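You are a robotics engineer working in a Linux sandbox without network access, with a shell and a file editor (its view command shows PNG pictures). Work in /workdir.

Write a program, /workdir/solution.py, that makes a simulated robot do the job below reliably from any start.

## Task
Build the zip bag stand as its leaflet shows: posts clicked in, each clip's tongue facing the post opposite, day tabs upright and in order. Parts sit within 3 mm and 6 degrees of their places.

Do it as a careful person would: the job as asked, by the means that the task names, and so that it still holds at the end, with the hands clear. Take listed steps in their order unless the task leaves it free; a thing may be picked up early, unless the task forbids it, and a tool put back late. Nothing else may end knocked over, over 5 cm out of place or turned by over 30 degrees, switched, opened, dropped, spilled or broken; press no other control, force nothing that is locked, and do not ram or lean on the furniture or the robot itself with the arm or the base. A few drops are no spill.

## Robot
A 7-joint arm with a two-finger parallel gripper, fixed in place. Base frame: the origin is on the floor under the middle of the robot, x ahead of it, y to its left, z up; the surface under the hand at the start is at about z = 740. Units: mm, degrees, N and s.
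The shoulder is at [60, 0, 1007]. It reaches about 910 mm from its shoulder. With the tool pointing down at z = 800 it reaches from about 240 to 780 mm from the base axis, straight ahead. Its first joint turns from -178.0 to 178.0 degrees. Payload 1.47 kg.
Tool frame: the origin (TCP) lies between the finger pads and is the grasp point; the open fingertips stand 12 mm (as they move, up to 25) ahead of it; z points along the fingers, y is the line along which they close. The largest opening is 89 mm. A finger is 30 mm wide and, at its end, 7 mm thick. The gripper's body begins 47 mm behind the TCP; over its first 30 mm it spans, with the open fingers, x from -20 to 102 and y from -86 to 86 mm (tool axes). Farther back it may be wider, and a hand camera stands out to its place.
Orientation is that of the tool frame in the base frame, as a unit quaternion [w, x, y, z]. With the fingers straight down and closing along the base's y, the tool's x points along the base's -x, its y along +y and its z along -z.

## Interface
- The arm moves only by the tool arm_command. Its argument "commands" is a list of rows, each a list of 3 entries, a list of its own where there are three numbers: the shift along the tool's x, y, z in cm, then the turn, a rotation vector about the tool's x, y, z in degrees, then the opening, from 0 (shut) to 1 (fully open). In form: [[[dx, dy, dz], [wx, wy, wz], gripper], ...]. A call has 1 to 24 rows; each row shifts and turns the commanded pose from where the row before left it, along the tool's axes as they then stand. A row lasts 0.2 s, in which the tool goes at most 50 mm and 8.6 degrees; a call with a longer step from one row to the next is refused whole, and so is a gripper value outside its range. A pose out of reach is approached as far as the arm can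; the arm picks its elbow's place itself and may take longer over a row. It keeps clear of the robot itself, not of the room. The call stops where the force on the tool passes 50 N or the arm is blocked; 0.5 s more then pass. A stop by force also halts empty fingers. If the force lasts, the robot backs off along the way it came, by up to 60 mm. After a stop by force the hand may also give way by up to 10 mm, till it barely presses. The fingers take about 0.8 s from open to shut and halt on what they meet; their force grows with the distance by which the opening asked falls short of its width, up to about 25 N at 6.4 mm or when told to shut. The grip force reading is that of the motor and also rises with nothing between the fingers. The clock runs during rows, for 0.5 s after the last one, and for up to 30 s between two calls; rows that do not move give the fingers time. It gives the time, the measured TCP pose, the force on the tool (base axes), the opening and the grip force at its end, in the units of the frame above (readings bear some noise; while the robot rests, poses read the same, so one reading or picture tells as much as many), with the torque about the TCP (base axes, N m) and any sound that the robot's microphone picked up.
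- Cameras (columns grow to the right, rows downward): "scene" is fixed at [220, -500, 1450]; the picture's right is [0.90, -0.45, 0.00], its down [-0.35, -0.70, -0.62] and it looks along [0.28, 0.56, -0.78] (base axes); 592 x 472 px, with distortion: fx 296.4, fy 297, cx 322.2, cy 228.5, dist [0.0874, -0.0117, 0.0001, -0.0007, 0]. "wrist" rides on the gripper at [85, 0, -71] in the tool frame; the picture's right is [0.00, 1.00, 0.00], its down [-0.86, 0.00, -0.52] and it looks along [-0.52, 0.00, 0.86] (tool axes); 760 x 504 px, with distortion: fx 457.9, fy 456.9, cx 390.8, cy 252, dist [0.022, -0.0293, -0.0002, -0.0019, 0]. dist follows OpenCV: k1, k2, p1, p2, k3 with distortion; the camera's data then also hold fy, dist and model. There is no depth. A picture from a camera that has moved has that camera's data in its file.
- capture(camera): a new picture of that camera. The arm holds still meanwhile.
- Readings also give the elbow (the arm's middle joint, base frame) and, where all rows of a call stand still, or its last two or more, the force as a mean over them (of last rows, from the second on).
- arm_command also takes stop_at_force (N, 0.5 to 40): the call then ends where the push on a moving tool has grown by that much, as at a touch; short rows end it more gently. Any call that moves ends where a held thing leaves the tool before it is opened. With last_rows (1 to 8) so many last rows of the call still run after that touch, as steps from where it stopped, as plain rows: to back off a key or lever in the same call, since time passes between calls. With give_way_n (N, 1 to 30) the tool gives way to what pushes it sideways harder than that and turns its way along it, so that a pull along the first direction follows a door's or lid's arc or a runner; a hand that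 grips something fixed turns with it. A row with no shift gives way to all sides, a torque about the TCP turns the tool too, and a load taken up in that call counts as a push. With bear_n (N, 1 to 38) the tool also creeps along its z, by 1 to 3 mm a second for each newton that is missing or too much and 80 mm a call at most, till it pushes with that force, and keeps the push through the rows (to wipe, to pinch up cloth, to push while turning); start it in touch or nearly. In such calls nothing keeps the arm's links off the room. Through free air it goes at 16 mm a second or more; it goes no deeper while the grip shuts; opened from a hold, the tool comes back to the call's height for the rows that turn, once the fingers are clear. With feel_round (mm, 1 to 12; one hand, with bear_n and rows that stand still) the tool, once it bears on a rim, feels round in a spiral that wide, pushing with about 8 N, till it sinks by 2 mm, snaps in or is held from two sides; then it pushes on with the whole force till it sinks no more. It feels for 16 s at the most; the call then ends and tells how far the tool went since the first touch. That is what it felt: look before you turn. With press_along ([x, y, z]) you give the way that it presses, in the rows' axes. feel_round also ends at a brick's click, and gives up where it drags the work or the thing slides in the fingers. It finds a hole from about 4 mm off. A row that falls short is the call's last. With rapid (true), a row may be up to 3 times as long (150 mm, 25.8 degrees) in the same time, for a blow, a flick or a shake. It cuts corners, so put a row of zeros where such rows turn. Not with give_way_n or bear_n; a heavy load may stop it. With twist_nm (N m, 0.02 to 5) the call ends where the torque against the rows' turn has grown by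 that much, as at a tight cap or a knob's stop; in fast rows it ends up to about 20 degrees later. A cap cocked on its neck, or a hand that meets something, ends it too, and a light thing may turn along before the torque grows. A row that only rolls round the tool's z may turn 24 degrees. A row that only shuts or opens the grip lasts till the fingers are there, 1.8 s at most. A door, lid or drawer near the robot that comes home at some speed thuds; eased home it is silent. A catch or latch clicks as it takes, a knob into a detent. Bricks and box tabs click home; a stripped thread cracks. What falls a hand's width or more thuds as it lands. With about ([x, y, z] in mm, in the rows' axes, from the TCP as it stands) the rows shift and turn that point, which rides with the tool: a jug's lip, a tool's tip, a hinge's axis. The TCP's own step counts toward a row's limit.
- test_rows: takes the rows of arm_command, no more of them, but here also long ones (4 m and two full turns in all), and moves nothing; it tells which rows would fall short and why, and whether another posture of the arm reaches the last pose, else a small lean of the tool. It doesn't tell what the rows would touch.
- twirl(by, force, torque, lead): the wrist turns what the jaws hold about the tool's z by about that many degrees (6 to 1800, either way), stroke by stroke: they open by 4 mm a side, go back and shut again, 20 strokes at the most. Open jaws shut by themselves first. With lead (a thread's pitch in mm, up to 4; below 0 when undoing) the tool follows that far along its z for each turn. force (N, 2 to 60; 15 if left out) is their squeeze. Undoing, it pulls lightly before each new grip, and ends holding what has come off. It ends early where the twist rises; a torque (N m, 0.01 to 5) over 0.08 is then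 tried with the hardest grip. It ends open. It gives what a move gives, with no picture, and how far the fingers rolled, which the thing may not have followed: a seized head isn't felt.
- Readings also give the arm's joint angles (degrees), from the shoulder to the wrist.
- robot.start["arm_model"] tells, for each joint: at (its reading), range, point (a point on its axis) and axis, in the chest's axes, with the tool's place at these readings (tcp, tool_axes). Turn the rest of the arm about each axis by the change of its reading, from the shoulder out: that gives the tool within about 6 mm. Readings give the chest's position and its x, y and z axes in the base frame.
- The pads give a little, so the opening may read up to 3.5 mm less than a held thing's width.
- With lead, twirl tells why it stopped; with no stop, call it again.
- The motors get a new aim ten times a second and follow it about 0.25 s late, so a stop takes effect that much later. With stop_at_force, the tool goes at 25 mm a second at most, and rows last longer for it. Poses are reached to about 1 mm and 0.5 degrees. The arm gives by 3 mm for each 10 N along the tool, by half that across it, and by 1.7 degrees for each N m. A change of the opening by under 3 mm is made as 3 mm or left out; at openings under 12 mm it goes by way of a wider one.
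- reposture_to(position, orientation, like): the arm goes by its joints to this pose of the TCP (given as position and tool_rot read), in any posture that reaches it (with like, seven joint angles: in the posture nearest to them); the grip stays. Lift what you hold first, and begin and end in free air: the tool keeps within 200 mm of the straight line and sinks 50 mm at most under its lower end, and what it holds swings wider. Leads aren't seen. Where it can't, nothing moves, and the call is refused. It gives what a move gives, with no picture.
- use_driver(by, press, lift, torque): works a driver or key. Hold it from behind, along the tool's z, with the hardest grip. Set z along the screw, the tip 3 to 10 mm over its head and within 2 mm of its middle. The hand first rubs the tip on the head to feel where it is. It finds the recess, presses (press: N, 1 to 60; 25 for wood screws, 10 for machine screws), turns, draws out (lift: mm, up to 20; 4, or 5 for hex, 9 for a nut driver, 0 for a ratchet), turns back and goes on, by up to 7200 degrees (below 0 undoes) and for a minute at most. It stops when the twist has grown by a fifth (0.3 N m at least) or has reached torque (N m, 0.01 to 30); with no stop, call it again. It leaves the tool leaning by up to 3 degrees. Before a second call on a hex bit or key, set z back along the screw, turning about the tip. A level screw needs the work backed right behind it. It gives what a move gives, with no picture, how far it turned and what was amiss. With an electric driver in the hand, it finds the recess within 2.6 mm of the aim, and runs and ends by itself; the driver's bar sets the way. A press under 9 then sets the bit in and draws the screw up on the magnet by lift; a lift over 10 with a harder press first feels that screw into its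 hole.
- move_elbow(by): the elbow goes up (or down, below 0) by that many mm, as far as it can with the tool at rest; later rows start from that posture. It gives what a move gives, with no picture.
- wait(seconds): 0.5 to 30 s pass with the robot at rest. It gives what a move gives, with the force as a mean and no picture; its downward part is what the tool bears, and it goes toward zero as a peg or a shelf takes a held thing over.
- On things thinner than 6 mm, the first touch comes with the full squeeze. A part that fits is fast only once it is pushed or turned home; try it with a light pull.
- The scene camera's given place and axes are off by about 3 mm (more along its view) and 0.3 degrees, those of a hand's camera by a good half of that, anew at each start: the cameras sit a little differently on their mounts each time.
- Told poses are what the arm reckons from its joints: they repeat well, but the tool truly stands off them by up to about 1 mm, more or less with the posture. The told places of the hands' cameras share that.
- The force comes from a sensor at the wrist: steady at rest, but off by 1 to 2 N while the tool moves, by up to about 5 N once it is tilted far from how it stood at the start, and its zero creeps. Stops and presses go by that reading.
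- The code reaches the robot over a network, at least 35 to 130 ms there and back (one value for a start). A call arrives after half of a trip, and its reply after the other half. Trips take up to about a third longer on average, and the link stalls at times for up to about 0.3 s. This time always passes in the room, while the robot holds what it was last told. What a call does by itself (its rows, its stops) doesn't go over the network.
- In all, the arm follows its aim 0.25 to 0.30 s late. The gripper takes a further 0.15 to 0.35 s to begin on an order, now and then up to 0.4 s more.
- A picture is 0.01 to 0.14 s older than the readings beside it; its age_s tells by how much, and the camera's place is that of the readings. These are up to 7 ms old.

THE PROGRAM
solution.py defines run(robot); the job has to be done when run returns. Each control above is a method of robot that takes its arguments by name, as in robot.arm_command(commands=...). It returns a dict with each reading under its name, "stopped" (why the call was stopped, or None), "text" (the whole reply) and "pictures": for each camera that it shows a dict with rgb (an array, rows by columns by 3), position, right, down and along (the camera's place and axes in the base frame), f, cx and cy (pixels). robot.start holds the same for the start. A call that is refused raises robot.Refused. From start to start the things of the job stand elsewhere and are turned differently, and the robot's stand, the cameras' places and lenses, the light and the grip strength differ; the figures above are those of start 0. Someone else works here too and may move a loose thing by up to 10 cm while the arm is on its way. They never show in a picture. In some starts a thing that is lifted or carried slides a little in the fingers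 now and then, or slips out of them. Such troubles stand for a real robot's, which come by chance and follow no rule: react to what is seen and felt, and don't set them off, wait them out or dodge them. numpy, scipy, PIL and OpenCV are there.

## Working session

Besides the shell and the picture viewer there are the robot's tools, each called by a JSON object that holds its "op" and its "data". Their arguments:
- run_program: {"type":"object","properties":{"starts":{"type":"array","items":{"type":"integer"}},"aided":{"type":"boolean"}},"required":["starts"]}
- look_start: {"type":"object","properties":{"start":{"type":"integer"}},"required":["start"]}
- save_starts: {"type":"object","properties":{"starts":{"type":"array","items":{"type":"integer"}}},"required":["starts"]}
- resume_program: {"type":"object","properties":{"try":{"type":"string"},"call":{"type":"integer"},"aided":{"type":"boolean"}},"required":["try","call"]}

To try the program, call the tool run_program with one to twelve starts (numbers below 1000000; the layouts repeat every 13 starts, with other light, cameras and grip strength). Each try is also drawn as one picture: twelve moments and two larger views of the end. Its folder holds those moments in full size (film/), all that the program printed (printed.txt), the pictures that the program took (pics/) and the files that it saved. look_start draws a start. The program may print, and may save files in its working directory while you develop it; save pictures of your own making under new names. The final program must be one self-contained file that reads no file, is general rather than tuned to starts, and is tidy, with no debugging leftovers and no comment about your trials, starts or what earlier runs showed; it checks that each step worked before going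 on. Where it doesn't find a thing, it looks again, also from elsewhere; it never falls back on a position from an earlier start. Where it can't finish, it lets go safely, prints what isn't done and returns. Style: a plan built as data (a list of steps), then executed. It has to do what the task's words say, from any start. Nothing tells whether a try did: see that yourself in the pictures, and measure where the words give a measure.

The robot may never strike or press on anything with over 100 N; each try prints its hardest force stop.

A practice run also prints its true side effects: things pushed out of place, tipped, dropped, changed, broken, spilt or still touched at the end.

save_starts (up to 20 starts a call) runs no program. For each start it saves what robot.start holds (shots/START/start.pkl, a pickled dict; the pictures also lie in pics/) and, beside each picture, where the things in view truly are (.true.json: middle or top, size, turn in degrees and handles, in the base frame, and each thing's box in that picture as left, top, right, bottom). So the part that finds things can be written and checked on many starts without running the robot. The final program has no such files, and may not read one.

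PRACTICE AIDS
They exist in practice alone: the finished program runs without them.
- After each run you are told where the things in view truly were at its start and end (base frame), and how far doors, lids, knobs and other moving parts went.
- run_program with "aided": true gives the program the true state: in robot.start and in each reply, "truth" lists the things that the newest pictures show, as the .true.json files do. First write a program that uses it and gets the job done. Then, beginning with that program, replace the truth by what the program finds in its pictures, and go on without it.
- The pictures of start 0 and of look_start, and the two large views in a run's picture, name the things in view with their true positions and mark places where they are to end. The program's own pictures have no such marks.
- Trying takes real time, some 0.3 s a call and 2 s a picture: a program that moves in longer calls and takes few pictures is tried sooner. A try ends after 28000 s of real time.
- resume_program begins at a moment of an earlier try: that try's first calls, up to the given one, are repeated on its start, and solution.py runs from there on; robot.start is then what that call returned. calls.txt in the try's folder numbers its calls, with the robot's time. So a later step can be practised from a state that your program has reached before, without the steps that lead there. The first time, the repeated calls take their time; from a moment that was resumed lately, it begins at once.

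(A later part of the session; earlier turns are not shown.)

```bash
cd /workdir; sed -n 1,330p src/70_build.py
```

```text
# ---------------------------------------------------------------- the job

Step = namedtuple("Step", "what shape seat entry push")
SIDES, ROWS = dict(zip(COLUMNS, ("left", "middle", "right"))), {FAR: "back", NEAR: "front"}

# The leaflet's steps in order: the part's seat in the base's frame, how far it slides in, and the push that ends it.
# A tab stands loose in its slot, so it is only set down.
PLAN = (
    [Step(f"{ROWS[y]} {SIDES[x]} post", POST, frame((x, y, 83)), 20, 24) for y in ROWS for x in SIDES]
    + [Step(f"{ROWS[y]} rail", RAIL, frame((0, y, 81)), 74, 8) for y in ROWS]
    + [Step(f"{ROWS[y]} {SIDES[x]} clip", CLIP, frame((x, y, 139.6)) @ facing @ frame(-3.95 * Y), 22, 12)
       for y, facing in ((FAR, SAME), (NEAR, HALF_TURN)) for x in SIDES]
    + [Step(tab.name, tab, frame((x, FRONT, 41)), 12, 0) for tab, x in zip(TABS, COLUMNS)])

NEARLY = np.array([3, 3, 0.3, 0.2, 0.2, 3])
STANDING = np.array([3, 3, 0.5, 0.05, 0.05, 1])
IN_HAND = np.array([8, 0.7, 8, 0.5, 8, 0.5])
SLIDING = np.array([8, 0.7, 8, 0.05, 0.1, 0.05])
SEATED = np.array([2, 2, 2, 2, 2, 2])


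class Builder:
    """Looks, picks and seats. While a part is held, grip is its pose in the tool frame."""

    EYE_HEIGHT = 1170

    def __init__(self, robot):
        self.arm, self.world = Arm(robot), World()
        self.held, self.grip, self.held_width, self.misses, self.nudges = None, SAME, 0.0, 0, 0
        self.done, self.doubts = {}, []
        self.chance = np.random.default_rng(0)

    @property
    def load(self):
        """The blocks of the held part in the tool frame."""
        return placed(self.grip, self.held.shape.solids) if self.held else NO_SOLIDS

    @property
    def body(self):
        return balls(np.vstack([hand(self.arm.opening), self.load]))

    # ------------------------------------------------------------ getting about

    def headroom(self, pose, least, body, obstacles):
        """The lowest height over a pose, from the least on, at which the hand has room all round."""
        heights = least + np.arange(0.0, 110, 10)
        tools = raised(pose, heights)
        room = obstacles.room(placed(tools, body[0]), body[1], 26)
        return heights[np.where(self.arm.kinematics.in_reach(tools), room, -np.inf).argmax()]

    def rise_clear(self, body, obstacles):
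        height = self.headroom(self.arm.aim, 0, body, obstacles)
        if height:
            self.arm.feel(raised(self.arm.aim, height), 8, 5)

    def set_opening(self, width):
        """Opens or shuts the empty fingers, after rising till they have room for that."""
        if abs(width - self.arm.opening) > 1:
            sweep = [hand(width)] + [fingers(between) for between in np.linspace(self.arm.opening, width, 5)]
            self.rise_clear(balls(np.vstack(sweep)), self.world.obstacles())
            self.arm.grip(width)

    def go_above(self, pose, lift, obstacles=None):
        """Takes the tool to a height over a pose, in a posture from which it can go straight down."""
        arm, body, obstacles = self.arm, self.body, obstacles or self.world.obstacles([self.held])
        self.rise_clear(body, obstacles)
        self.check_hold()
        height = self.headroom(pose, lift, body, obstacles)
        if height == lift or arm.kinematics.column(pose, height, obstacles, arm.joints)[0] is None:
            arm.travel(pose, lift, body, obstacles)
        else:
            arm.travel(pose, height, body, obstacles)
            if arm.feel(raised(pose, lift), 5, 5) > 5:
                raise Setback("the way down is not free", pose[:3, 3])

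    # ------------------------------------------------------------ looking

    def look(self, eye, target, heading, obstacles):
        """Takes a picture from an eye point, with its top towards a heading; None if the hand cannot get there."""
        along = unit(target - eye)
        right = unit(np.cross(along, rotation(Z, heading)[:, 0]))
        pose = frame(eye, np.array([right, np.cross(along, right), along]).T) @ inverse(CAMERA)
        centres, radii = self.body
        if obstacles.room(placed(pose, centres), radii, 30) < 30:
            return None
        try:
            self.go_above(pose, 0, obstacles)
        except NoWay:
            return None
        return self.arm.view(self.load)

    def look_around(self, target, distance, headings):
        obstacles = self.world.obstacles([self.held])
        views = [self.look(target + distance * rotation(Z, heading) @ [0.5, 0, 0.87], target, heading, obstacles)
                 for heading in headings]
        return [view for view in views if view]

    def scan(self, area):
        """Pictures from an uneven grid over an area; where the hand cannot be overhead, it looks from further in."""
        views, obstacles = [], self.world.obstacles([self.held])
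        if not self.held:
            self.set_opening(0)
        for row, x in enumerate(spaced(*area[:, 0], 115)):
            for y in spaced(*area[:, 1], 120)[::(-1) ** row]:
                spot = np.array([x, y]) + self.chance.uniform(-22, 22, 2)
                for share in (0, 0.15, 0.3, 0.45):
                    eye = np.r_[spot + share * (Arm.HOME - spot), self.EYE_HEIGHT]
                    view = self.look(eye, np.r_[(spot + eye[:2]) / 2, TABLE], 0, obstacles)
                    if view:
                        views.append(view)
                        break
        return views

    def survey(self):
        """Maps the table, corrects the camera's place on the hand by the base's edges, and finds the kit."""
        world, arm = self.world, self.arm
        arm.reach(raised(arm.aim, max(0, 1080 - arm.aim[2, 3])))
        views = self.scan(np.array([[380.0, -340], [800, 380]]))
        world.map_walls(views)
        views += self.scan(np.array([[380.0, -580], [800, -340]])) + self.scan(np.array([[800.0, -340], [900, 380]]))
        world.map_walls(views)
        if not world.find_base(views, WORKSPACE):
            raise Setback("the base was not found")
        self.make_map(views, self.look_around(world.base.place, 400, (-130, -65, 65, 130)))

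    def make_map(self, views, side_views):
        world, arm = self.world, self.arm
        arm.errors = calibrate([world.base], views + side_views, arm.errors, (8, 5, 3, 2, 1.5, 1))
        world.find_parts(views, WORKSPACE)
        arm.errors = calibrate(world.things, views + side_views, arm.errors, (3, 2, 1.5, 1))
        world.find_parts(views, WORKSPACE)
        cloud = edge_cloud(views)
        world.find_clutter(cloud, WORKSPACE)
        world.scenery = world.foreign(cloud[cloud[:, 2] > TABLE])

    def rescan(self, area):
        """Maps an area anew, and looks closely at parts that are in doubt and at what might be a lost one."""
        world = self.world
        earlier = list(world.things)
        trusted = [thing.pose for thing in earlier if np.linalg.norm(thing.place[:2] - area.mean(0)) > 10]
        views = self.scan(np.clip(area, [[380, -640], [690, -330]], [[590, 130], [900, 440]]))
        if within(world.base.place, area + [[-120], [120]]):
            world.find_base(views, np.clip(area + [[-250], [250]], *WORKSPACE))
        world.find_parts(views, area, self.held, 0.44 if area is WORKSPACE else 0.52)
        for step in PLAN:
            if step.what not in self.done and step.shape in world.lacking:
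                world.admit(step.shape, self.goals(step)[:1], views, spread=SEATED)
        cloud = edge_cloud(views)
        world.find_clutter(cloud, area, self.held)
        if not self.held:
            for thing in [thing for thing in world.things if thing.shape.grips and thing.seat is None]:
                distances, angles = apart(np.array(trusted), thing.pose)
                if not ((distances < 4) & (angles < 5)).any():
                    world.find_stray(self.look_closely(thing.place, views), thing.place, thing)
            for thing in earlier:
                refound = any(apart(thing.pose, other.pose)[0] <= 10 for other in world.all(thing.shape))
                if thing.shape in world.lacking and not refound:
                    world.find_stray(self.look_closely(thing.place, views), thing.place, thing)
            for place in itertools.islice(world.suspects(cloud[within(cloud, area)], views), 4):
                if world.lacking:
                    world.find_stray(self.look_closely(place, views), place)

    def look_closely(self, place, views):
        """Pictures of a place from all sides, made up by the nearest of the given ones."""
        close = self.look_around(place, 250, range(-160, 161, 80)) + self.look_around(place, 320, range(120, -121, -80))
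        return views_of(frame(place), close + views, 12)

    def locate_base(self, views):
        """Corrects the base's pose by fresh views."""
        world = self.world
        others = np.vstack([world.solids(world.base.pose, [world.base, self.held] + world.built),
                            placed(self.arm.pose, self.load)])
        match = fit(Assembly(world.built), world.base.pose, views, others, STANDING, reaches=(4, 3, 2, 1.2, 0.8, 0.6))
        if match.support < 0.5:
            raise Setback("the base is not where it was seen", world.base.place)
        world.move_base(match.pose)

    # ------------------------------------------------------------ choosing a grasp

    def goals(self, step):
        return self.world.base.pose @ step.seat @ step.shape.twins

    def free_spot(self):
        """A place on the table in front of the robot with room around it."""
        spots = grid(range(380, 520, 20), range(-300, 300, 20), [TABLE + 10])
        room = np.minimum(170, self.world.obstacles([self.held]).tree.query(spots)[0])
        return spots[(room - 0.05 * np.linalg.norm(spots[:, :2] - Arm.HOME, axis=1)).argmax()] - 10 * Z

    def layings(self, shape):
        """The poses in which a part may be laid on a free spot, by its rests, turns and twins. Tabs lie flat."""
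        turns = frame(self.free_spot()) @ spin(Z, np.arange(0.0, 360, 90))
        rests = np.array(shape.rests[1:] if shape in TABS else shape.rests)
        return turns[:, None] @ rests[:, None, None] @ shape.twins[:2]

    def plan_relay(self, parts, step, limit, fineness):
        """The best grasp that lays a part down where, or in such a way that, it is easier to take to its seat.

        Its cost takes in that of the next grasp. Where there is none, a laying must at least right the part somewhat.
        """
        world, arm, layings, best = self.world, self.arm, self.layings(step.shape), None
        onward = [plan_grasp(Thing(step.shape, pose), self.goals(step), world, arm, 10)
                  for pose in layings[:, :, 0].reshape(-1, 4, 4)]
        costs = np.repeat([grasp.cost + 2 if grasp else np.inf for grasp in onward], layings.shape[2])
        layings = layings.reshape(-1, 4, 4)
        for part in parts:
            tolls = np.where(np.isinf(costs) & (layings[:, 2, 2] > part.pose[2, 2] + 0.5), 9, costs)
            some = np.isfinite(tolls)
            limit = best.cost - 0.5 if best else limit
            best = plan_grasp(part, layings[some], world, arm, limit, fineness, tolls[some]) or best
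        return best

    def best_grasp(self, parts, step):
        """The best grasp of any of the parts, and whether it leads straight to the seat.

        Awkward ones are sought more finely.
        """
        best, direct = None, False
        for fineness in (1, 3):
            for part in parts:
                limit = best.cost - 0.5 if best else COSTLIEST
                grasp = plan_grasp(part, self.goals(step), self.world, self.arm, limit, fineness)
                best, direct = (grasp, True) if grasp else (best, direct)
            if not best or best.cost > 6:
                grasp = self.plan_relay(parts, step, best.cost - 0.5 if best else COSTLIEST, fineness)
                best, direct = (grasp, False) if grasp else (best, direct)
            if best and best.cost < 9:
                break
        return best, direct

    def choose(self, step):
        """The grasp for a step, and whether it leads straight to the seat.

        Parts by the base go first, as the growing stand hems them in. Where all grasps are bad, a part is moved
        into the open.
        """
        loose = sorted(self.world.loose(step.shape), key=lambda part: np.linalg.norm(part.place[:2] - Arm.HOME))
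        for parts, bearable in ((list(filter(self.world.lies_by_base, loose)), 12), (loose, COSTLIEST)):
            best, direct = self.best_grasp(parts, step) if parts else (None, False)
            for part in parts if not best or best.cost > 12 else []:
                self.nudge(part, best.cost - 3 * self.nudges if best else 2 * COSTLIEST)
            if best and best.cost < bearable:
                return best, direct
        raise Impasse(f"no {step.shape.name} can be taken")

    def placing(self, goals):
        """The index of the goal that is best reached with the part as it is held, or None."""
        kinematics, obstacles, hold = self.arm.kinematics, self.world.obstacles([self.held]), inverse(self.grip)
        costs = placings(hold[None], self.held_width, goals, obstacles, kinematics)[0]
        costs += [kinematics.column(goal @ hold, CLEARING, obstacles, self.arm.joints)[1] for goal in goals]
        return int(np.argmin(costs)) if np.isfinite(min(costs)) else None

    # ------------------------------------------------------------ taking up and laying down

    def pick(self, grasp):
        """Takes a part up, after a close look at how it lies."""
        arm, world, thing = self.arm, self.world, grasp.thing
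        world.failed_grasps.append(grasp.pick)
        self.set_opening(grasp.opening)
        self.go_above(grasp.pick, HOVER)
        match = world.recognise(thing.shape, thing.pose, [arm.view()], [thing], NEARLY, loyalty=0.12)
        if match.support < 0.5:
            raise Setback(f"the {thing.shape.name} is not where it was seen", thing.place)
        (distance, angle), before, thing.pose = apart(match.pose, thing.pose), thing.pose, match.pose
        if distance > 5 or angle > 6:
            raise Setback(f"the {thing.shape.name} lies otherwise than it seemed")
        yaw = Rotation.from_matrix(thing.pose[:3, :3] @ before[:3, :3].T).as_rotvec(degrees=True)[2]
        pick = frame(thing.place) @ spin(Z, yaw) @ frame(-before[:3, 3]) @ grasp.pick
        arm.reach(raised(pick, HOVER))
        if arm.feel(raised(pick, 6)) > 4:
            raise Setback("the fingers met something", thing.place)
        arm.feel(raised(pick, -5 if lies_flat(thing.shape, thing.pose) else 0), stride=1)
        if arm.reading["stopped"]:
            arm.relax(0.3 - pick[2, 2] * (fingertip(grasp.width) - fingertip(grasp.opening)))
        grip = inverse(arm.aim) @ pick @ inverse(grasp.hold)
        arm.grip(0)
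        if not -2.5 < arm.width - grasp.width < 5:
            arm.grip(grasp.opening)
            raise Setback(f"the fingers did not close squarely on the {thing.shape.name}", thing.place)
        self.held, self.grip, self.held_width, self.misses, self.nudges = thing, grip, grasp.width, 0, 0
        self.lift()
        world.failed_grasps.pop()
        self.measure_grip(arm.view())

    def nudge(self, thing, limit):
        """Moves a part into the open with the shut fingers, if there is a way that costs less than the limit."""
        arm, nudge = self.arm, plan_nudge(thing, self.world, self.arm, limit)
        if nudge:
            self.nudges += 1
            self.world.failed_grasps.append(nudge.tool)
            self.set_opening(0)
            self.go_above(nudge.tool, HOVER)
            if arm.feel(raised(nudge.tool, 3 * nudge.on_top), 3) < 3:
                if nudge.on_top and arm.feel(raised(nudge.tool, -11), 3, 1) > 3:
                    arm.relax()
                    arm.glide(raised(arm.aim, -2))
                arm.feel(frame(nudge.shift) @ arm.aim, 9 if nudge.on_top else 4, 3)
            raise Setback(f"the {thing.shape.name} had to be moved into the open", nudge.place)

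    def lift(self):
        """Raises the held part, drawing it out from under what might overhang it. One that catches is put back."""
        arm, world, shifts = self.arm, self.world, level_shifts(range(0, 61, 10))
        centres, radii = balls(placed(arm.aim, self.load))
        columns = np.linspace(shifts + 12 * Z, shifts + 108 * Z, 9)[:, :, None] + centres
        overhead = Obstacles(np.vstack([world.clutter] + [part.skin for part in world.built]), TABLE)
        room = overhead.gap(columns, radii, 16).min(0)
        if room[0] < 6:
            centres, radii = self.body
            ways = np.linspace(shifts / 6, shifts, 6)[:, :, None] + placed(raised(arm.aim, 3), centres)
            free = world.obstacles([self.held], hollow=True).gap(ways, radii, 1).min(0) > -1.5
            shift = shifts[np.where(free, room - 0.1 * np.linalg.norm(shifts, axis=1), -99).argmax()]
            arm.feel(raised(arm.aim, 3))
            arm.feel(frame(shift) @ arm.aim, 6, 3)
        start, thing = arm.aim, self.held
        short = arm.feel(raised(start, HOVER), 7, 5)
        self.check_hold()
        if short > 10:
            arm.feel(start)
            self.release()
            raise Setback(f"the {thing.shape.name} caught on something", thing.place)

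    def check_hold(self):
        if self.held and self.arm.width < self.held_width - 3.5:
            self.world.things.remove(self.held)
            name, self.held = self.held.shape.name, None
            raise Setback(f"the {name} slipped out", self.arm.pose[:3, 3])

    def measure_grip(self, view):
        """Finds how the held part sits between the fingers, trying further afield if it has slid.
```

```bash
cd /workdir; sed -n 331,600p src/70_build.py
```

```text
        The outline of a small part tells little of its turn, so that has to show clearly to be believed.
        """
        shape, pads, best = self.held.shape, frame((0, 0, 15)), Match(SAME, 0.0)
        others = np.vstack([NO_SOLIDS] + [part.solids for part in self.world.built])
        slides = sorted(grid((0, -7, 7), (0, -7, 7), (0, -12, 12, -25, 25, -45, 45)),
                        key=lambda slide: np.abs(slide).sum())
        for x, z, angle in slides:
            firm = shape.radius < 50 and not angle
            guess = view.tool @ pads @ frame((x, 0, z)) @ spin(Y, angle) @ inverse(pads) @ self.grip
            spread = SLIDING if firm else IN_HAND
            match = fit(shape, guess, [view], others, spread, view.tool[:3, :3], (3, 2, 1.2, 0.8, 0.6))
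            merit = match.support - (0.12 if shape.radius < 50 and angle else 0)
            best = Match(match.pose, merit) if merit > best.support + 0.04 else best
            if best.support > 0.72:
                break
        if best.support < 0.45:
            raise Setback(f"the {shape.name} cannot be made out in the fingers")
        self.grip = inverse(view.tool) @ best.pose

    def release(self):
        """Lets the held part go and rises clear of it. Returns a picture taken on the way.

        The fingers first open by just a little, since a quick opening flicks a light part.
        """
        arm, thing = self.arm, self.held
        thing.pose, self.held = arm.pose @ self.grip, None
        arm.grip(arm.width + 3.8)
        arm.grip(self.held_width + 10)
        arm.feel(raised(arm.aim, 30), 8, 5)
        view = arm.view()
        arm.feel(raised(arm.aim, CLEARING - 30), 8, 5)
        return view

    def lay_down(self, goal=None):
        """Lays the held part on a free spot, at the given pose or else however suits the grip."""
        arm, thing = self.arm, self.held
        for goals in self.layings(thing.shape) if goal is None else []:
            index = self.placing(goals.reshape(-1, 4, 4))
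            if index is not None:
                goal = goals.reshape(-1, 4, 4)[index]
                break
        if goal is None:
            put = frame(self.free_spot()) @ spin(X, 180)
            goal = put @ self.grip
            lowest = np.vstack([placed(goal, thing.shape.corners), placed(put, fingers(0)[0])])[:, 2].min()
            goal = raised(goal, TABLE - lowest)
        put = goal @ inverse(self.grip)
        self.go_above(put, CLEARING)
        arm.feel(raised(put, 4))
        arm.feel(raised(put, -3), 2, 0.7)
        self.check_hold()
        view = self.release()
        match = self.world.recognise(thing.shape, goal, [view], [thing], loyalty=0.12)
        if match.support < 0.5:
            raise Setback(f"the {thing.shape.name} is not seen where it was laid", thing.place)
        thing.pose = match.pose

    # ------------------------------------------------------------ seating

    def go_round(self, pose):
        """Goes round the stand to the front of a pose. A tab that fell between the rows would be out of reach."""
        base = self.world.base.pose
        (x, y, _), (column, _, height) = placed(inverse(base), np.array([self.arm.pose[:3, 3], pose[:3, 3]]))
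        side, front = np.copysign(220, x), FRONT - 55
        corners = [(side, 120)] * int(y > FAR and abs(x) < 180) + [(side, front), (column, front)] * int(y > FRONT + 20)
        for corner in corners:
            with contextlib.suppress(NoWay):
                self.go_above(frame(placed(base, np.array([[*corner, height]]))[0], pose[:3, :3]), 0)

    def line_up(self, step):
        """Brings the held part just over its seat, by pictures that show both. Returns the tool's pose for the seat."""
        arm, twin = self.arm, self.placing(self.goals(step))
        if twin is None:
            raise Setback("the grip does not suit the seat")
        put = self.goals(step)[twin] @ inverse(self.grip)
        if step.shape in TABS:
            self.go_round(raised(put, CLEARING))
        self.go_above(put, CLEARING)
        for _ in range(3):
            arm.feel(raised(put, step.entry + 10), 4, 5)
            self.check_hold()
            view = arm.view()
            self.measure_grip(view)
            if looks_down(put):
                self.locate_base([view])
            before, put = put, self.goals(step)[twin] @ inverse(self.grip)
            distance, angle = apart(before, put)
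            if distance < 4 and angle < 3:
                arm.feel(raised(put, step.entry + 7))
                return frame(np.clip(put[:3, 3] - arm.pose[:3, 3], -1.5, 1.5) * [1, 1, 0]) @ put
            if distance > 12 or angle > 10:
                break
            arm.feel(raised(put, step.entry + 20))
        raise Setback("the part or the base has shifted")

    def slide_in(self, step, put):
        """Slides the held part down, feeling round if it catches. Returns the seat's pose if the part got well in."""
        arm = self.arm
        arm.feel(raised(put, 2), 5, 2)
        if 5 < arm.pose[2, 3] - put[2, 3] < step.entry + 5:
            arm.feel_round(2.5, 8)
            arm.relax()
            put = raised(arm.aim, put[2, 3] - arm.aim[2, 3])
            if arm.pose[2, 3] - put[2, 3] > 5:
                arm.feel(raised(put, 2), 5, 2)
        return put if arm.pose[2, 3] - put[2, 3] < max(5, step.entry / 2) else None

    def seat(self, step):
        """Slides the held part into its seat, pushes it home and lets it go.

        One that jams is drawn out again, if it comes freely.
        """
        arm, thing, over = self.arm, self.held, self.line_up(step)
        calm, put = arm.force, self.slide_in(step, over)
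        self.check_hold()
        if put is None:
            arm.relax()
            if arm.feel(raised(over, step.entry + 15), 7, 2) < 16:
                raise Setback("the part did not find its seat", *([thing.place] if self.misses else []))
            put = raised(arm.aim, over[2, 3] - arm.aim[2, 3])
        if step.push:
            heard = arm.glide(raised(put, -step.push - 2), 1.5, stop_at_force=step.push)
            arm.relax()
        else:
            self.ease(calm)
            heard = arm.glide(raised(arm.aim, put[2, 3] - arm.aim[2, 3] - 1.2), 0.5, stop_at_force=2)
        self.check_hold()
        view = self.release()
        self.count_in(step, thing, "snap" in heard)
        pose = self.sighted(step, [view])
        if pose is None or not self.sits(step, pose):
            self.inspect([step], thing.place, 300)

    def ease(self, calm):
        """Moves the held tab off its slot's wall, which would tip it as it is let go; calm is the force in the air."""
        arm, normal = self.arm, (self.arm.aim @ self.grip)[:3, 1]
        arm.glide(raised(arm.aim, 0.4))
        for overshoot in (0.6, 0.4, 0.3):
            push = (arm.force - calm) @ normal
            if abs(push) > 0.5:
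                arm.glide(frame((0.35 * push + overshoot * np.sign(push)) * normal) @ arm.aim)

    def count_in(self, step, thing, clicked):
        """Counts a part as built in. A post that was not heard to click is pressed first."""
        thing.seat, self.done[step.what] = step.seat, thing
        self.world.move_base(self.world.base.pose)
        if step.shape is POST and not clicked:
            self.press(step)

    def press(self, step):
        """Presses on a part's top with the shut fingers."""
        arm, thing, obstacles = self.arm, self.done[step.what], self.world.obstacles()
        top = frame(np.r_[thing.place[:2], thing.solids[..., 2].max() + fingertip(0)])
        tools = top @ spin(Z, np.arange(0.0, 360, 90)) @ spin(X, 180)
        tool = min(tools, key=lambda tool: arm.kinematics.column(tool, 40, obstacles, arm.joints)[1])
        self.set_opening(0)
        self.go_above(tool, 40)
        arm.feel(raised(tool, -2), 4, 2)
        arm.glide(raised(arm.aim, -25), 1.5, stop_at_force=1.4 * step.push)
        arm.relax()
        arm.reach(raised(tool, 50))

    def sits(self, step, pose):
        """Whether a pose is that of a step's seat, as nearly as pictures can tell. A leaning tab may lean further."""
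        shift, angle = pose[:3, 3] - self.goals(step)[0, :3, 3], apart(pose, self.goals(step))[1].min()
        return np.hypot(*shift[:2]) < 4 and -5 < shift[2] < 2.5 and angle < (6 if step.push else 4.2)

    def sighted(self, step, views):
        """Where the views show a step's part near its seat, or None."""
        thing = self.done[step.what]
        match = self.world.recognise(thing.shape, thing.pose, views, [thing], SEATED, loyalty=0.12)
        return match.pose if match.support > 0.5 else None

    def inspect(self, steps, target, distance):
        """Looks at built parts from several sides; those that are not at their seats count as loose again."""
        self.set_opening(0)
        views = self.look_around(target, distance, (-160, -115, -60, 0, 60, 115, 160))
        self.locate_base(views)
        poses = [(step, self.sighted(step, views)) for step in steps]
        amiss = [(step, pose) for step, pose in poses if pose is None or not self.sits(step, pose)]
        for step, pose in amiss:
            thing = self.done.pop(step.what)
            thing.seat, thing.pose = None, thing.pose if pose is None else pose
            if pose is None or step.push:
                self.doubts.append(around(thing.place))
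        if amiss:
            raise Setback("not in its seat: " + ", ".join(step.what for step, _ in amiss))

    # ------------------------------------------------------------ the whole

    def recover(self):
        """Gets the hand out into the open and looks at the places in doubt."""
        arm = self.arm
        self.check_hold()
        arm.relax()
        arm.feel(raised(arm.aim, np.clip(900 - arm.aim[2, 3], 1, 80)), 12, 5)
        if self.held and self.misses > 1:
            self.doubts.append(around(self.free_spot()))
            self.lay_down()
        while self.doubts:
            area = self.doubts[-1]
            self.rescan(area)
            self.doubts = [other for other in self.doubts if not within(other, area + [[-50], [50]]).all()]

    def do(self, step):
        """Does a step, unless a part is found to be in its seat after all."""
        for thing in self.world.loose(step.shape):
            if not self.held and self.sits(step, thing.pose):
                return self.count_in(step, thing, False)
        while not self.held:
            grasp, direct = self.choose(step)
            self.pick(grasp)
            if not direct:
                self.lay_down(grasp.goal)
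        self.seat(step)

    def work_through(self, resuming):
        """Does the steps of the plan that are still open, and checks the whole stand."""
        if self.world.floor > TABLE:
            self.survey()
        elif resuming:
            self.recover()
        for step in PLAN:
            if step.what not in self.done:
                self.do(step)
        self.inspect(PLAN, self.world.base.place + 70 * Z, 380)

    def build(self):
        """Takes the plan up again after each setback, till too much has gone wrong. Tells whether all is checked."""
        setbacks = Counter()
        while setbacks[len(self.done)] < 12:
            try:
                with faults_as_setbacks(self.arm.robot):
                    self.work_through(resuming=bool(setbacks))
                return True
            except Setback as setback:
                print(f"After {len(self.done)} parts: {setback}")
                self.misses += 1
                setbacks[len(self.done)] += setback.weight
                self.doubts += setback.doubts
        return False

    def withdraw(self):
        """Lays down what is held and takes the hand up and away."""
        for _ in range(3):
            try:
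                with faults_as_setbacks(self.arm.robot):
                    if self.held:
                        self.lay_down()
                    return self.go_above(frame((*Arm.HOME, 1050)) @ spin(X, 180), 0)
            except Setback as setback:
                print(f"On withdrawing: {setback}")
        if self.held:
            self.arm.feel(raised(self.arm.aim, TABLE - self.arm.aim[2, 3]), 3)
            self.release()


def run(robot):
    builder = Builder(robot)
    checked = builder.build()
    builder.withdraw()
    missing = [step.what for step in PLAN if step.what not in builder.done]
    print("The stand is built." if checked else "Not done: " + ", ".join(missing + ["the last check"]))
```

```bash
cd /workdir; cat dev/t63.py; echo ------; cat dev/t26.py; echo ------; cat dev/lib.py; echo -----; cat dev/ed.py; echo ----; cat dev/x_log.py; echo; cat dev/t61.py
```

```text
from lib import *
def freedom(q):
    s,c=np.sin(np.radians(q.T)),np.cos(np.radians(q.T)); return np.hypot([s[1],s[1],s[5]],[s[5],c[2],c[4]])
rows=[]
for run in sorted(glob.glob('/workdir/runs/029*')):
    K=Kinematics(startof(int(run.split('start')[1])%13))
    for c in map(json.loads,open(run+'/caps.jsonl')):
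        q=np.array(c['joints']); T=K.forward(q)[0]; f=freedom(q)
        if T[2,3]<930 and f.min()<0.3: print(run[-3:],c['pic'],q.round(),T[:3,3].round(),'w%.0f'%c['width'],f.round(2))
        if T[2,3]<930: rows.append(f.min())
print(np.histogram(rows,np.arange(0,1.1,0.1)))
K=Kinematics(startof(124%13)); q=np.array([30,-4,-23,148,-20,14,-154.]); T=K.forward(q)[0]
L=K.postures(raised(T,-47)); print('nearest',L[np.linalg.norm(L-q,axis=1).argmin()].round())
for dz in range(1,70):
    for _ in range(5):
        E=inverse(K.forward(q)[0])@raised(T,-dz); e=np.r_[E[:3,3],Rotation.from_matrix(E[:3,:3]).as_rotvec(degrees=True)]; q=q+np.linalg.pinv(K.sway(q))@e
    if dz%8==0: print(dz,q.round(),freedom(q).round(2))
------
"""Offline kinematic run of the whole plan (no vision)."""
from lib import *
import resource
class Sim:
    class Refused(Exception): pass
    def __init__(s,i):
        s.start=startof(i); s.K=Kinematics(s.start); s.K.low[:]=[-175,-116,-175,20,-175,-95,-175]; s.K.high[:]=[175,118,175,181,175,178,175]
        s.q=np.array(s.start['joint angles']); s.T=told_pose(s.start); s.w=88.8; s.n=0; s.Q=[]; s.short=0
    def out(s):
        return {'position':s.T[:3,3],'tool_rot':np.roll(Rotation.from_matrix(s.T[:3,:3]).as_quat(),1),'joint angles':s.q,'width':s.w,'stopped':None,'wrist_force':[0,0,0]}
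    def arm_command(s,commands,**k):
        for d,r,g in commands:
            s.T=s.T@twist(np.r_[np.array(d)*10,r]); s.w=g*WIDEST
        for _ in range(30):
            E=inverse(s.K.forward(s.q)[0])@s.T; e=np.r_[E[:3,3],Rotation.from_matrix(E[:3,:3]).as_rotvec(degrees=True)]
            if np.abs(e).max()<0.05: break
            d=np.linalg.pinv(s.K.sway(s.q))@e; s.q=s.q+d*min(1,5/np.abs(d).max())
        if ((s.q<s.K.low)|(s.q>s.K.high)).any(): s.short+=1
        return s.out()
    def reposture_to(s,position,orientation,like):
        s.n+=1; s.q=np.array(like); s.Q.append(s.q); s.T=frame(position,Rotation.from_quat(np.roll(orientation,-1)).as_matrix()); return s.out()
def sim(i):
    b=offworld(i); r=Sim(i); e=b.arm.errors; b.arm=Arm(r); fakedrag(b); return b,r
def fakedrag(b):
    def drag(t,limit):
        p=plan_nudge(t,b.world,b.arm,limit)
        if p:
            b.nudges+=1; b.world.failed_grasps.append(p[0]); m='DRAG %s top %s at %s by %s limit %.1f z%s'%(t.shape.name,p.on_top,t.place.round(),p[1].round(),limit,p[0][:3,2].round(1))
            t.pose=[w[0][-1] for w in ways_to_move(t) if np.allclose(w[0][-1,:3,3],p.place)][0]; raise Setback(m)
    b.nudge=drag
if __name__=='__main__':
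  for i in map(int,sys.argv[1:]):
    b,r=sim(i); w=b.world; arm=b.arm; t0=time.process_time(); out=[]; relays=0
    for step in PLAN:
        for attempt in range(8):
            t1=time.process_time(); stage='choose'; n0=r.n
            try:
                g,direct=b.choose(step); tilt=lambda T:np.degrees(np.arccos(min(1,-T[2,2]))); w.failed_grasps.append(g.pick); t2=time.process_time()
                stage='pick'; b.set_opening(g.opening); b.go_above(g.pick,HOVER); arm.glide(g.pick); arm.grip(g.width); qp=arm.joints
                b.nudges=0; b.held,b.grip,b.held_width=g.thing,inverse(g.hold),g.width; b.lift(); w.failed_grasps.pop()
                stage='put'; put=g.goal@g.hold; b.go_above(put,CLEARING); arm.glide(put); qq=arm.joints; b.held=None; g.thing.pose=g.goal; arm.grip(g.width+10); arm.glide(raised(put,CLEARING))
                if g.cost>6.5 or len(sys.argv)==2 or time.process_time()-t2>3: out.append('   %s %s at %s cost %.1f tilt %.0f/%.0f open %.0f/%.0f (%.0f+%.0fs)'%(step.what,'' if direct else 'RELAY',g.pick[:2,3].round(),g.cost,tilt(g.pick),tilt(put),g.opening,g.width,t2-t1,time.process_time()-t2))
                relays+=not direct
                if direct: g.thing.seat=step.seat; break
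            except Setback as e:
                if 'DRAG' in str(e): out.append('   '+str(e)); continue
                out.append(f'   {step.what} FAIL in {stage}: {e} {[t.place.round() for t in w.loose(step.shape)] if stage=="choose" else g.pick[:3,3].round()}')
                pickle.dump((arm.joints,g.pick if stage=='pick' else put,stage),open(f'/workdir/tmp/fail{i}.pkl','wb')) if stage!='choose' else 0
                b.held=None
                if stage=='choose': break
        if not any(t.seat is step.seat for t in w.things):
            t=(w.loose(step.shape) or [None])[0]
            if t: t.seat=step.seat; w.move_base(w.base.pose)
    Q=np.array(r.Q); print(i,'relays',relays,'cpu %.0f jumps %d limit hits %d'%(time.process_time()-t0,r.n,r.short),'q4',np.int32([Q[:,3].min(),Q[:,3].max()]),'q6',np.int32([Q[:,5].min(),Q[:,5].max()])); print('\n'.join(out),flush=True)
------
import sys,glob,json,pickle,time,os
os.environ.setdefault('OMP_NUM_THREADS','1'); os.environ.setdefault('OPENBLAS_NUM_THREADS','1')
sys.path.insert(0,'/workdir/dev')
for _f in sorted(glob.glob('/workdir/src/*.py')): exec(compile(open(_f).read(),_f,'exec'))
from util import grid as tile, zoom
np.set_printoptions(suppress=True,linewidth=170,precision=2)
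BY={0:-150,1:-50,2:-250,3:-250,4:-150,5:-250,6:-150,7:-50,8:-150,9:-150,10:-150,11:-100,12:-50}
MOUNTS_=json.load(open('/workdir/dev/mounts.json'))
def runname(i): return '004_start0' if i==0 else f'005_start{i}'
def loadpic(f):
    p=json.load(open(f[:-4]+'.json')); p['rgb']=cv2.imread(f)[...,::-1].copy(); return p
def runviews(i,cal=True):
    m=twist(np.array(MOUNTS_[str(i)])) if cal else SAME
    return [View(loadpic(f),88.8,m) for f in sorted(glob.glob(f'/workdir/runs/{runname(i)}/pics/*_wrist.png'))[1:]]
def truthof(i): return json.load(open(f'/workdir/runs/{runname(i)}/truth.json'))
def wire(im,view,solids,col=(0,0,255)):
    for c in solids:
        uv=view.project(c)
        for f in FACES: cv2.polylines(im,[np.int32(uv[f]*16)],True,col,1,cv2.LINE_AA,4)
    return im
def dots(im,view,shape,pose,others=NO_SOLIDS,col=(0,0,255)):
    s,o=visible_edges(shape,pose,view,others)
    for u,k in zip(view.project(placed(pose,shape.edges[s])),o): cv2.circle(im,tuple(np.int32(u*16)),12,col if k else (255,255,0),-1,cv2.LINE_AA,4)
    return im
def bgr(v): return v.rgb[...,::-1].copy()
def yawof(T): return np.degrees(np.arctan2(T[1,0],T[0,0]))
SHAPES={s.name:s for s in KIT}
TRUE={'post':'white post','rail':'grey rail','clip':'green bag clip','MON tab':'yellow day','TUE tab':'red day','WED tab':'blue day'}
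def loadworld(run):
    d=pickle.load(open(f'/workdir/runs/{run}/world.pkl','rb')); w=World(); w.things=[Thing(SHAPES[n],p) for n,p in d['things']]
    w.set_clutter(d['clutter']); w.walls,w.floor=d['walls'],TABLE; return w,d
def drawworld(w,s=0.8,extra=()):
    im=np.full((int(900*s),int(1400*s),3),255,np.uint8)
    uv=lambda p:np.int32(np.stack([(650-p[...,1])*s,(1100-p[...,0])*s],-1))
    def pts(p,c):
        u=uv(p); ok=(u>=0).all(1)&(u<[im.shape[1],im.shape[0]]).all(1); im[u[ok,1],u[ok,0]]=c[ok] if np.ndim(c)>1 else c
    pts(w.walls,(0,160,0))
    c=w.clutter[np.argsort(w.clutter[:,2])]
    if len(c):
        col=cv2.applyColorMap(np.uint8(np.clip((c[:,2]-740)*2,0,255))[None],cv2.COLORMAP_JET)[0]
        for d in ([0,0,0],[1.3,0,0],[0,1.3,0],[1.3,1.3,0]): pts(c+d,col)
    for t in w.things:
        for b in t.solids: cv2.polylines(im,[cv2.convexHull(uv(b))],True,(0,0,0) if t.shape in(BASE,RACK,HOLDER) else (200,0,200),1)
    for sol,col in extra:
        for b in sol: cv2.polylines(im,[cv2.convexHull(uv(b))],True,col,1)
    return im
def compare(w,TR):
    out=[]
    for t in w.things:
        if t.shape.name in TRUE:
            c=[x for x in TR if TRUE[t.shape.name] in x['name']]
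            x=min(c,key=lambda x:np.linalg.norm(t.place-x['centre']),default=None)
            if x is None or np.linalg.norm(t.place-x['centre'])>15: out.append(f'{t.shape.name} UNMATCHED {t.place.round()}'); continue
            e=t.place-x['centre']; dy=(yawof(t.pose)-x['yaw']+180)%360-180
            if not(t.shape is CLIP or (t.shape is POST and x['tilt']>45)): dy=(dy+90)%180-90
            if np.abs(e).max()>3 or abs(dy)>2 or abs(np.degrees(np.arccos(t.pose[2,2]))-x['tilt'])%177>3: out.append(f"{t.shape.name} at {x['centre']} err {e.round(1)} yaw {dy:.1f} tilt {np.degrees(np.arccos(t.pose[2,2])):.1f}/{x['tilt']}")
    for x in TR:
        if any(v in x['name'] for v in TRUE.values()) and min(np.linalg.norm(t.place-x['centre']) for t in w.things)>15: out.append(f"MISSED {x['name']} {x['centre']} tilt {x['tilt']}")
    return out
def startof(i): return pickle.load(open(f'/workdir/shots/{i}/start.pkl','rb'))
class FakeRobot:
    class Refused(Exception): pass
    def __init__(s,i): s.start=startof(i)
def surveyviews(run,K):
    V=[]; q=K.zero; ob=Obstacles(ROBOT_BODY,0)
    for f in sorted(glob.glob(f'/workdir/runs/{run}/pics/*_wrist.png'))[1:]:
        v=View(loadpic(f),fingers(0),np.zeros((6,7)),np.zeros(13)); p=K.column(v.told,0,ob,q)[0]; q=q if p is None else p; v.sway=K.sway(q); V.append(v)
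    return V
def saveworld(i,b): pickle.dump(dict(things=[(t.shape.name,t.pose) for t in b.world.things],clutter=b.world.clutter,walls=b.world.walls,errors=b.arm.errors),open(f'/workdir/tmp/world{i}.pkl','wb'))
def offworld(i):
    d=pickle.load(open(f'/workdir/tmp/world{i}.pkl','rb')); b=Builder(FakeRobot(i)); w=b.world; w.things=[Thing(SHAPES[n],p) for n,p in d['things']]
    w.set_clutter(d['clutter']); w.walls,w.floor=d['walls'],TABLE; b.arm.errors=d['errors']; return b
def runworld(run,name,i=None):
    d=pickle.load(open(f'/workdir/runs/{run}/w_{name}.pkl','rb')); b=Builder(FakeRobot(int(run.split('start')[1])%13)); w=b.world
    for n,p,s in d['things']:
        t=Thing(SHAPES[n],p); t.seat=s; w.things.append(t)
    w.set_clutter(d['clutter']); w.walls,w.floor=d['walls'],TABLE; b.arm.errors=d['errors']; b.done={k:w.things[v] for k,v in d['done'].items()}
    b.arm.reading=dict(b.arm.reading); b.arm.reading['joint angles']=d['joints']; return b
def runpics(run):
    F=sorted(glob.glob(f'/workdir/runs/{run}/pics/*_wrist.png'),key=lambda f:int(os.path.basename(f).split('_')[0]))
    C={c['pic']:c for c in map(json.loads,open(f'/workdir/runs/{run}/caps.jsonl'))}
    err=pickle.load(open(f'/workdir/runs/{run}/w_end.pkl','rb'))['errors']; K=Kinematics(startof(int(run.split('start')[1])%13))
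    def get(n):
        v=View(loadpic(F[n]),fingers(C[n]['width']),K.sway(np.array(C[n]['joints'])),err); v.truth=C[n]['truth']; v.raw=loadpic(F[n])['rgb']; return v
    return get
def overlay(v,shape,pose,half=110,z=4,others=NO_SOLIDS):
    c=np.int32(v.project(pose[:3,3])); im=cv2.copyMakeBorder(bgr(v),half,half,half,half,cv2.BORDER_CONSTANT)[c[1]:c[1]+2*half,c[0]:c[0]+2*half]
    im=cv2.resize(im,None,fx=z,fy=z,interpolation=cv2.INTER_CUBIC)
    for _,shown,outline in sightings(shape,pose,[v],others):
        for u,k in zip(v.project(placed(pose,shape.edges[shown])),outline): cv2.circle(im,tuple(np.int32(((u-c+half)+0.5)*z)),2,(0,0,255) if k else (255,0,255),-1)
    return im
-----
def sub(f,a,b,n=1):
    s=open(f).read(); assert s.count(a)>=1,(f,a); open(f,'w').write(s.replace(a,b,n))
def between(f,a,b,new):
    s=open(f).read(); i=s.index(a); j=s.index(b,i) if b else len(s); open(f,'w').write(s[:i]+new+s[j:])
G,H,V,W,A,P,B=['/workdir/src/%s.py'%n for n in '10_geometry 20_hand 30_vision 40_world 50_arm 60_grasp 70_build'.split()]
----
import pickle,time,json,functools,resource,traceback
np.set_printoptions(suppress=True,linewidth=200,precision=1)
_LOG=open('log.txt','a'); _S=dict(depth=0,t=0.0,n=0,pic=0,truth=[])
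def log(*a): print('%6.1f c%-4d'%(_S['t'],_S['n']),'  '*_S['depth'],*a,file=_LOG,flush=True)
def _p(T): return '%s r%s'%(T[:3,3].round(1),Rotation.from_matrix(T[:3,:3]).as_rotvec(degrees=True).round(1))
def _d(A,B):
    return 'd%s r%s'%((B[:3,3]-A[:3,3]).round(2).tolist(),Rotation.from_matrix(B[:3,:3]@A[:3,:3].T).as_rotvec(degrees=True).round(1).tolist())
def _wrap(cls,name,pre=None,post=None):
    f=getattr(cls,name)
    @functools.wraps(f)
    def g(self,*a,**k):
        st=pre(self,*a,**k) if pre else None
        if isinstance(st,str): log(name,st)
        _S['depth']+=1
        try: r=f(self,*a,**k)
        except Setback as e:
            if not getattr(e,'logged',0): log('!!',name,'SETBACK',e); e.logged=1
            raise
        finally: _S['depth']-=1
        if post:
            s=post(self,r,st,*a,**k)
            if s: log(name,'->',s)
        return r
    setattr(cls,name,g)
def _save(b,name):
    w=b.world; th=w.things
    pickle.dump(dict(things=[(t.shape.name,t.pose,t.seat) for t in th],clutter=w.clutter,scenery=w.scenery,walls=w.walls,errors=b.arm.errors,done={k:th.index(v) for k,v in b.done.items() if v in th},n=_S['n'],joints=b.arm.joints),open(name,'wb'))
_tilt=lambda T:np.degrees(np.arccos(np.clip(-T[2,2],-1,1)))
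def _do(b,s):
    _save(b,'w_%s.pkl'%s.what.replace(' ','_')); return '======== '+s.what+' cpu %.0f rss %d'%(time.process_time(),resource.getrusage(0).ru_maxrss/1e3)
_wrap(Builder,'do',_do)
_wrap(Builder,'survey',lambda b:'',lambda b,r,st:'%s err %s base %s'%({s.name:len(b.world.all(s)) for s in KIT if len(b.world.all(s))!=KIT[s]},np.round(b.arm.errors,2).tolist(),_p(b.world.base.pose)))
_wrap(Builder,'choose',None,lambda b,r,st,s:'%s at %s cost %.1f tilt %.0f/%.0f open %.0f/%.0f'%('direct' if r[1] else 'RELAY',r[0].thing.place.round(),r[0].cost,_tilt(r[0].pick),_tilt(r[0].goal@r[0].hold),r[0].opening,r[0].width))
_wrap(Builder,'nudge',lambda b,t,l:'%s %s limit %.1f'%(t.shape.name,t.place.round(),l))
for _n in 'pick lift lay_down line_up seat press inspect recover withdraw release'.split():
    if hasattr(Builder,_n): _wrap(Builder,_n,lambda b,*a,**k:'')
_wrap(Builder,'rescan',lambda b,a,*r:str(a.round().tolist()),lambda b,r,st,*a:'%s'%({s.name:len(b.world.all(s)) for s in KIT if len(b.world.all(s))!=KIT[s]}))
_wrap(Builder,'measure_grip',lambda b,*a,**k:b.grip.copy(),lambda b,r,st,*a,**k:'pic %d sup %.2f '%(_S['pic'],_S.get('sup',0))+_d(st,b.grip))
_wrap(Builder,'locate_base',lambda b,*a,**k:b.world.base.pose.copy(),lambda b,r,st,*a,**k:'sup %.2f '%_S.get('sup',0)+_d(st,b.world.base.pose))
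_wrap(Builder,'sighted',None,lambda b,r,st,s,*a,**k:'%s %s %s'%(s.what,r is not None and b.sits(s,r),_S.get('rec')))
def _rec(w,r,st,shape,pose,views,*a,**k):
    _S['rec']='sup %.2f '%r.support+_d(pose,r.pose)
    if len(views)==1 and a and a[0] and a[0][0].seat is None: return 'pic %d %s '%(_S['pic'],shape.name)+_S['rec']
_wrap(World,'recognise',None,_rec)
_fit=fit
def fit(*a,**k):
    m=_fit(*a,**k); _S['sup']=m.support; return m
def _gl(a,r,st,target,*s,**k):
    rd=a.reading
    if k or rd['stopped'] or r.strip('[]None'):
        return 'short %s F%s w%.1f %s %s %s'%((target[:3,3]-a.pose[:3,3]).round(1),np.array(rd['wrist_force']),a.width,k,'STOP '+str(rd['stopped'])[:50] if rd['stopped'] else '',r if r.strip('[]None') else '')
_wrap(Arm,'glide',None,_gl)
_wrap(Arm,'grip',None,lambda a,r,st,w:'%.1f: %.1f F%s'%(w,a.width,np.array(a.reading['wrist_force'])))
_wrap(Arm,'reach',None,lambda a,r,st,t,*s:None if r else 'FAILED '+_d(a.pose,t)+a.reading['text'][:200])
class _Proxy:
    def __init__(s,robot): s.r=robot; s.Refused=robot.Refused; s.start=robot.start
    def __getattr__(s,n):
        def f(**k):
            _S['n']+=1
            try: o=getattr(s.r,n)(**k)
            except s.Refused as e:
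                log('refused',n,np.round(k.get('like',0)),str(e)[:100]); raise
            _S['t']=o.get('time_s',_S['t']); _S['last']=o
            if o.get('pictures'): _S['pic']+=1
            if n=='capture':
                v=_S['b'].arm; _S['truth']=((o.get('truth') or [])+_S['truth'])[:40]
                print(json.dumps(dict(pic=_S['pic'],joints=v.joints.tolist(),width=v.width,truth=o.get('truth'))),file=open('caps.jsonl','a'))
            if n!='arm_command' and (o.get('heard') or o.get('stopped')): log(n,o.get('heard'),o.get('stopped'))
            return o
        return f
_init=Builder.__init__
def _binit(b,robot): _init(b,robot); _S['b']=b
Builder.__init__=_binit
_run=run
def run(robot):
    try: _run(_Proxy(robot))
    except Exception: log(traceback.format_exc()); raise
    finally: log('END cpu %.0f rss %d'%(time.process_time(),resource.getrusage(0).ru_maxrss/1e3)); _save(_S['b'],'w_end.pkl')
_wrap(Arm,'feel_round',lambda a,*r:a.pose.copy(),lambda a,r,st,*k:_d(st,a.pose)+' F%s '%np.array(a.reading['wrist_force'])+str(a.reading['stopped'])+' '+str(a.reading.get('heard'))+' | '+a.reading['text'].split('\n')[0][:200])

_print=print
def print(*a,**k):
    if k or 'one' in str(a[0])[:8] or 'built' in str(a[0]): _print(str(a[0])[:60],*a[1:],**k) if not k else _print(*a,**k)

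def _near(shape,place):
    T=[x for x in (_S.get('truth') or []) if shape.name.split()[-1] in x['name']]
    x=min(T,key=lambda x:np.linalg.norm(place-x['centre']),default=None)
    return 'truth %s t%s y%s'%(x['centre'],x['tilt'],x['yaw']) if x else ''
def _fs(w,r,st,views,place,doubted=None):
    new=[t for t in w.things if t not in st]
    return 'pic %d at %s %d views %s | '%(_S['pic'],place.round(),len(views),'doubted '+doubted.shape.name if doubted else 'suspect')+'; '.join('%s %s t%.0f y%.0f %s'%(t.shape.name,t.place.round(1),np.degrees(np.arccos(np.clip(t.pose[2,2],-1,1))),np.degrees(np.arctan2(t.pose[1,0],t.pose[0,0])),_near(t.shape,t.place)) for t in new)+' lacking %s'%[s.name for s in w.lacking]
def _fs0(w,*a):
    _save(_S['b'],'w_s%d.pkl'%_S['pic']); return list(w.things)
_wrap(World,'find_stray',_fs0,_fs)

_pn=plan_nudge
def plan_nudge(t,w,a,l):
    n=_pn(t,w,a,l); log('plan_nudge',n and (n.on_top,n.shift.round(),n.place.round(),n.tool[:3,2].round(1))); return n
_wrap(Builder,'ease',lambda b,c:(b.arm.aim.copy(),b.arm.force-c),lambda b,r,st,c:'F%s -> F%s '%(st[1],b.arm.force-c)+_d(st[0],b.arm.aim))

_wt=Builder.work_through
def _wt2(b,resuming):
    try: return _wt(b,resuming)
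    except Setback: raise
    except Exception: log('FAULT '+traceback.format_exc()); raise
Builder.work_through=_wt2

from lib import *
import re
def course(run,tab,first,last):
    get=runpics(run); b=runworld(run,'end'); w=b.world; step=[s for s in PLAN if s.shape is tab][0]
    parts=[t for t in w.built if t.shape not in TABS]; A=Assembly(parts); out=[]
    for n in range(first,last+1):
        try: v=get(n)
        except Exception: break
        seat=w.base.pose@step.seat
        if not v.frames(seat[:3,3],25): continue
        m=fit(A,w.base.pose,[v],NO_SOLIDS,STANDING,reaches=(4,3,2,1.2,0.8,0.6)); seat=m.pose@step.seat; others=placed(m.pose,A.solids)
        res=[]
        for lean in (-7.5,-3.7,0,3.7,7.5):
            g=seat@frame(-17*Z)@spin(X,lean)@frame(17*Z)
            k=fit(tab,g,[v],others,np.array([1,1,0.5,1,1,1.]),reaches=(1.5,1,0.8,0.6)); top=placed(k.pose,23*Z[None])[0]-placed(seat,23*Z[None])[0]
            res.append((k.support,top[0],np.degrees(np.arcsin(k.pose[0,2]))))
        s,t,r=max(res)
        if s>0.5: out.append('%d:%.1f/%.0f(%.2f)'%(n,t,r,s))
    print(run,tab.name,' '.join(out),flush=True)
if __name__=='__main__':
  course('029_start119',WED,124,140)
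  course('029_start122',MON,164,190)
  course('029_start124',MON,178,196)
  course('029_start124',MON,226,250)
  course('029_start125',TUE,144,162)
```

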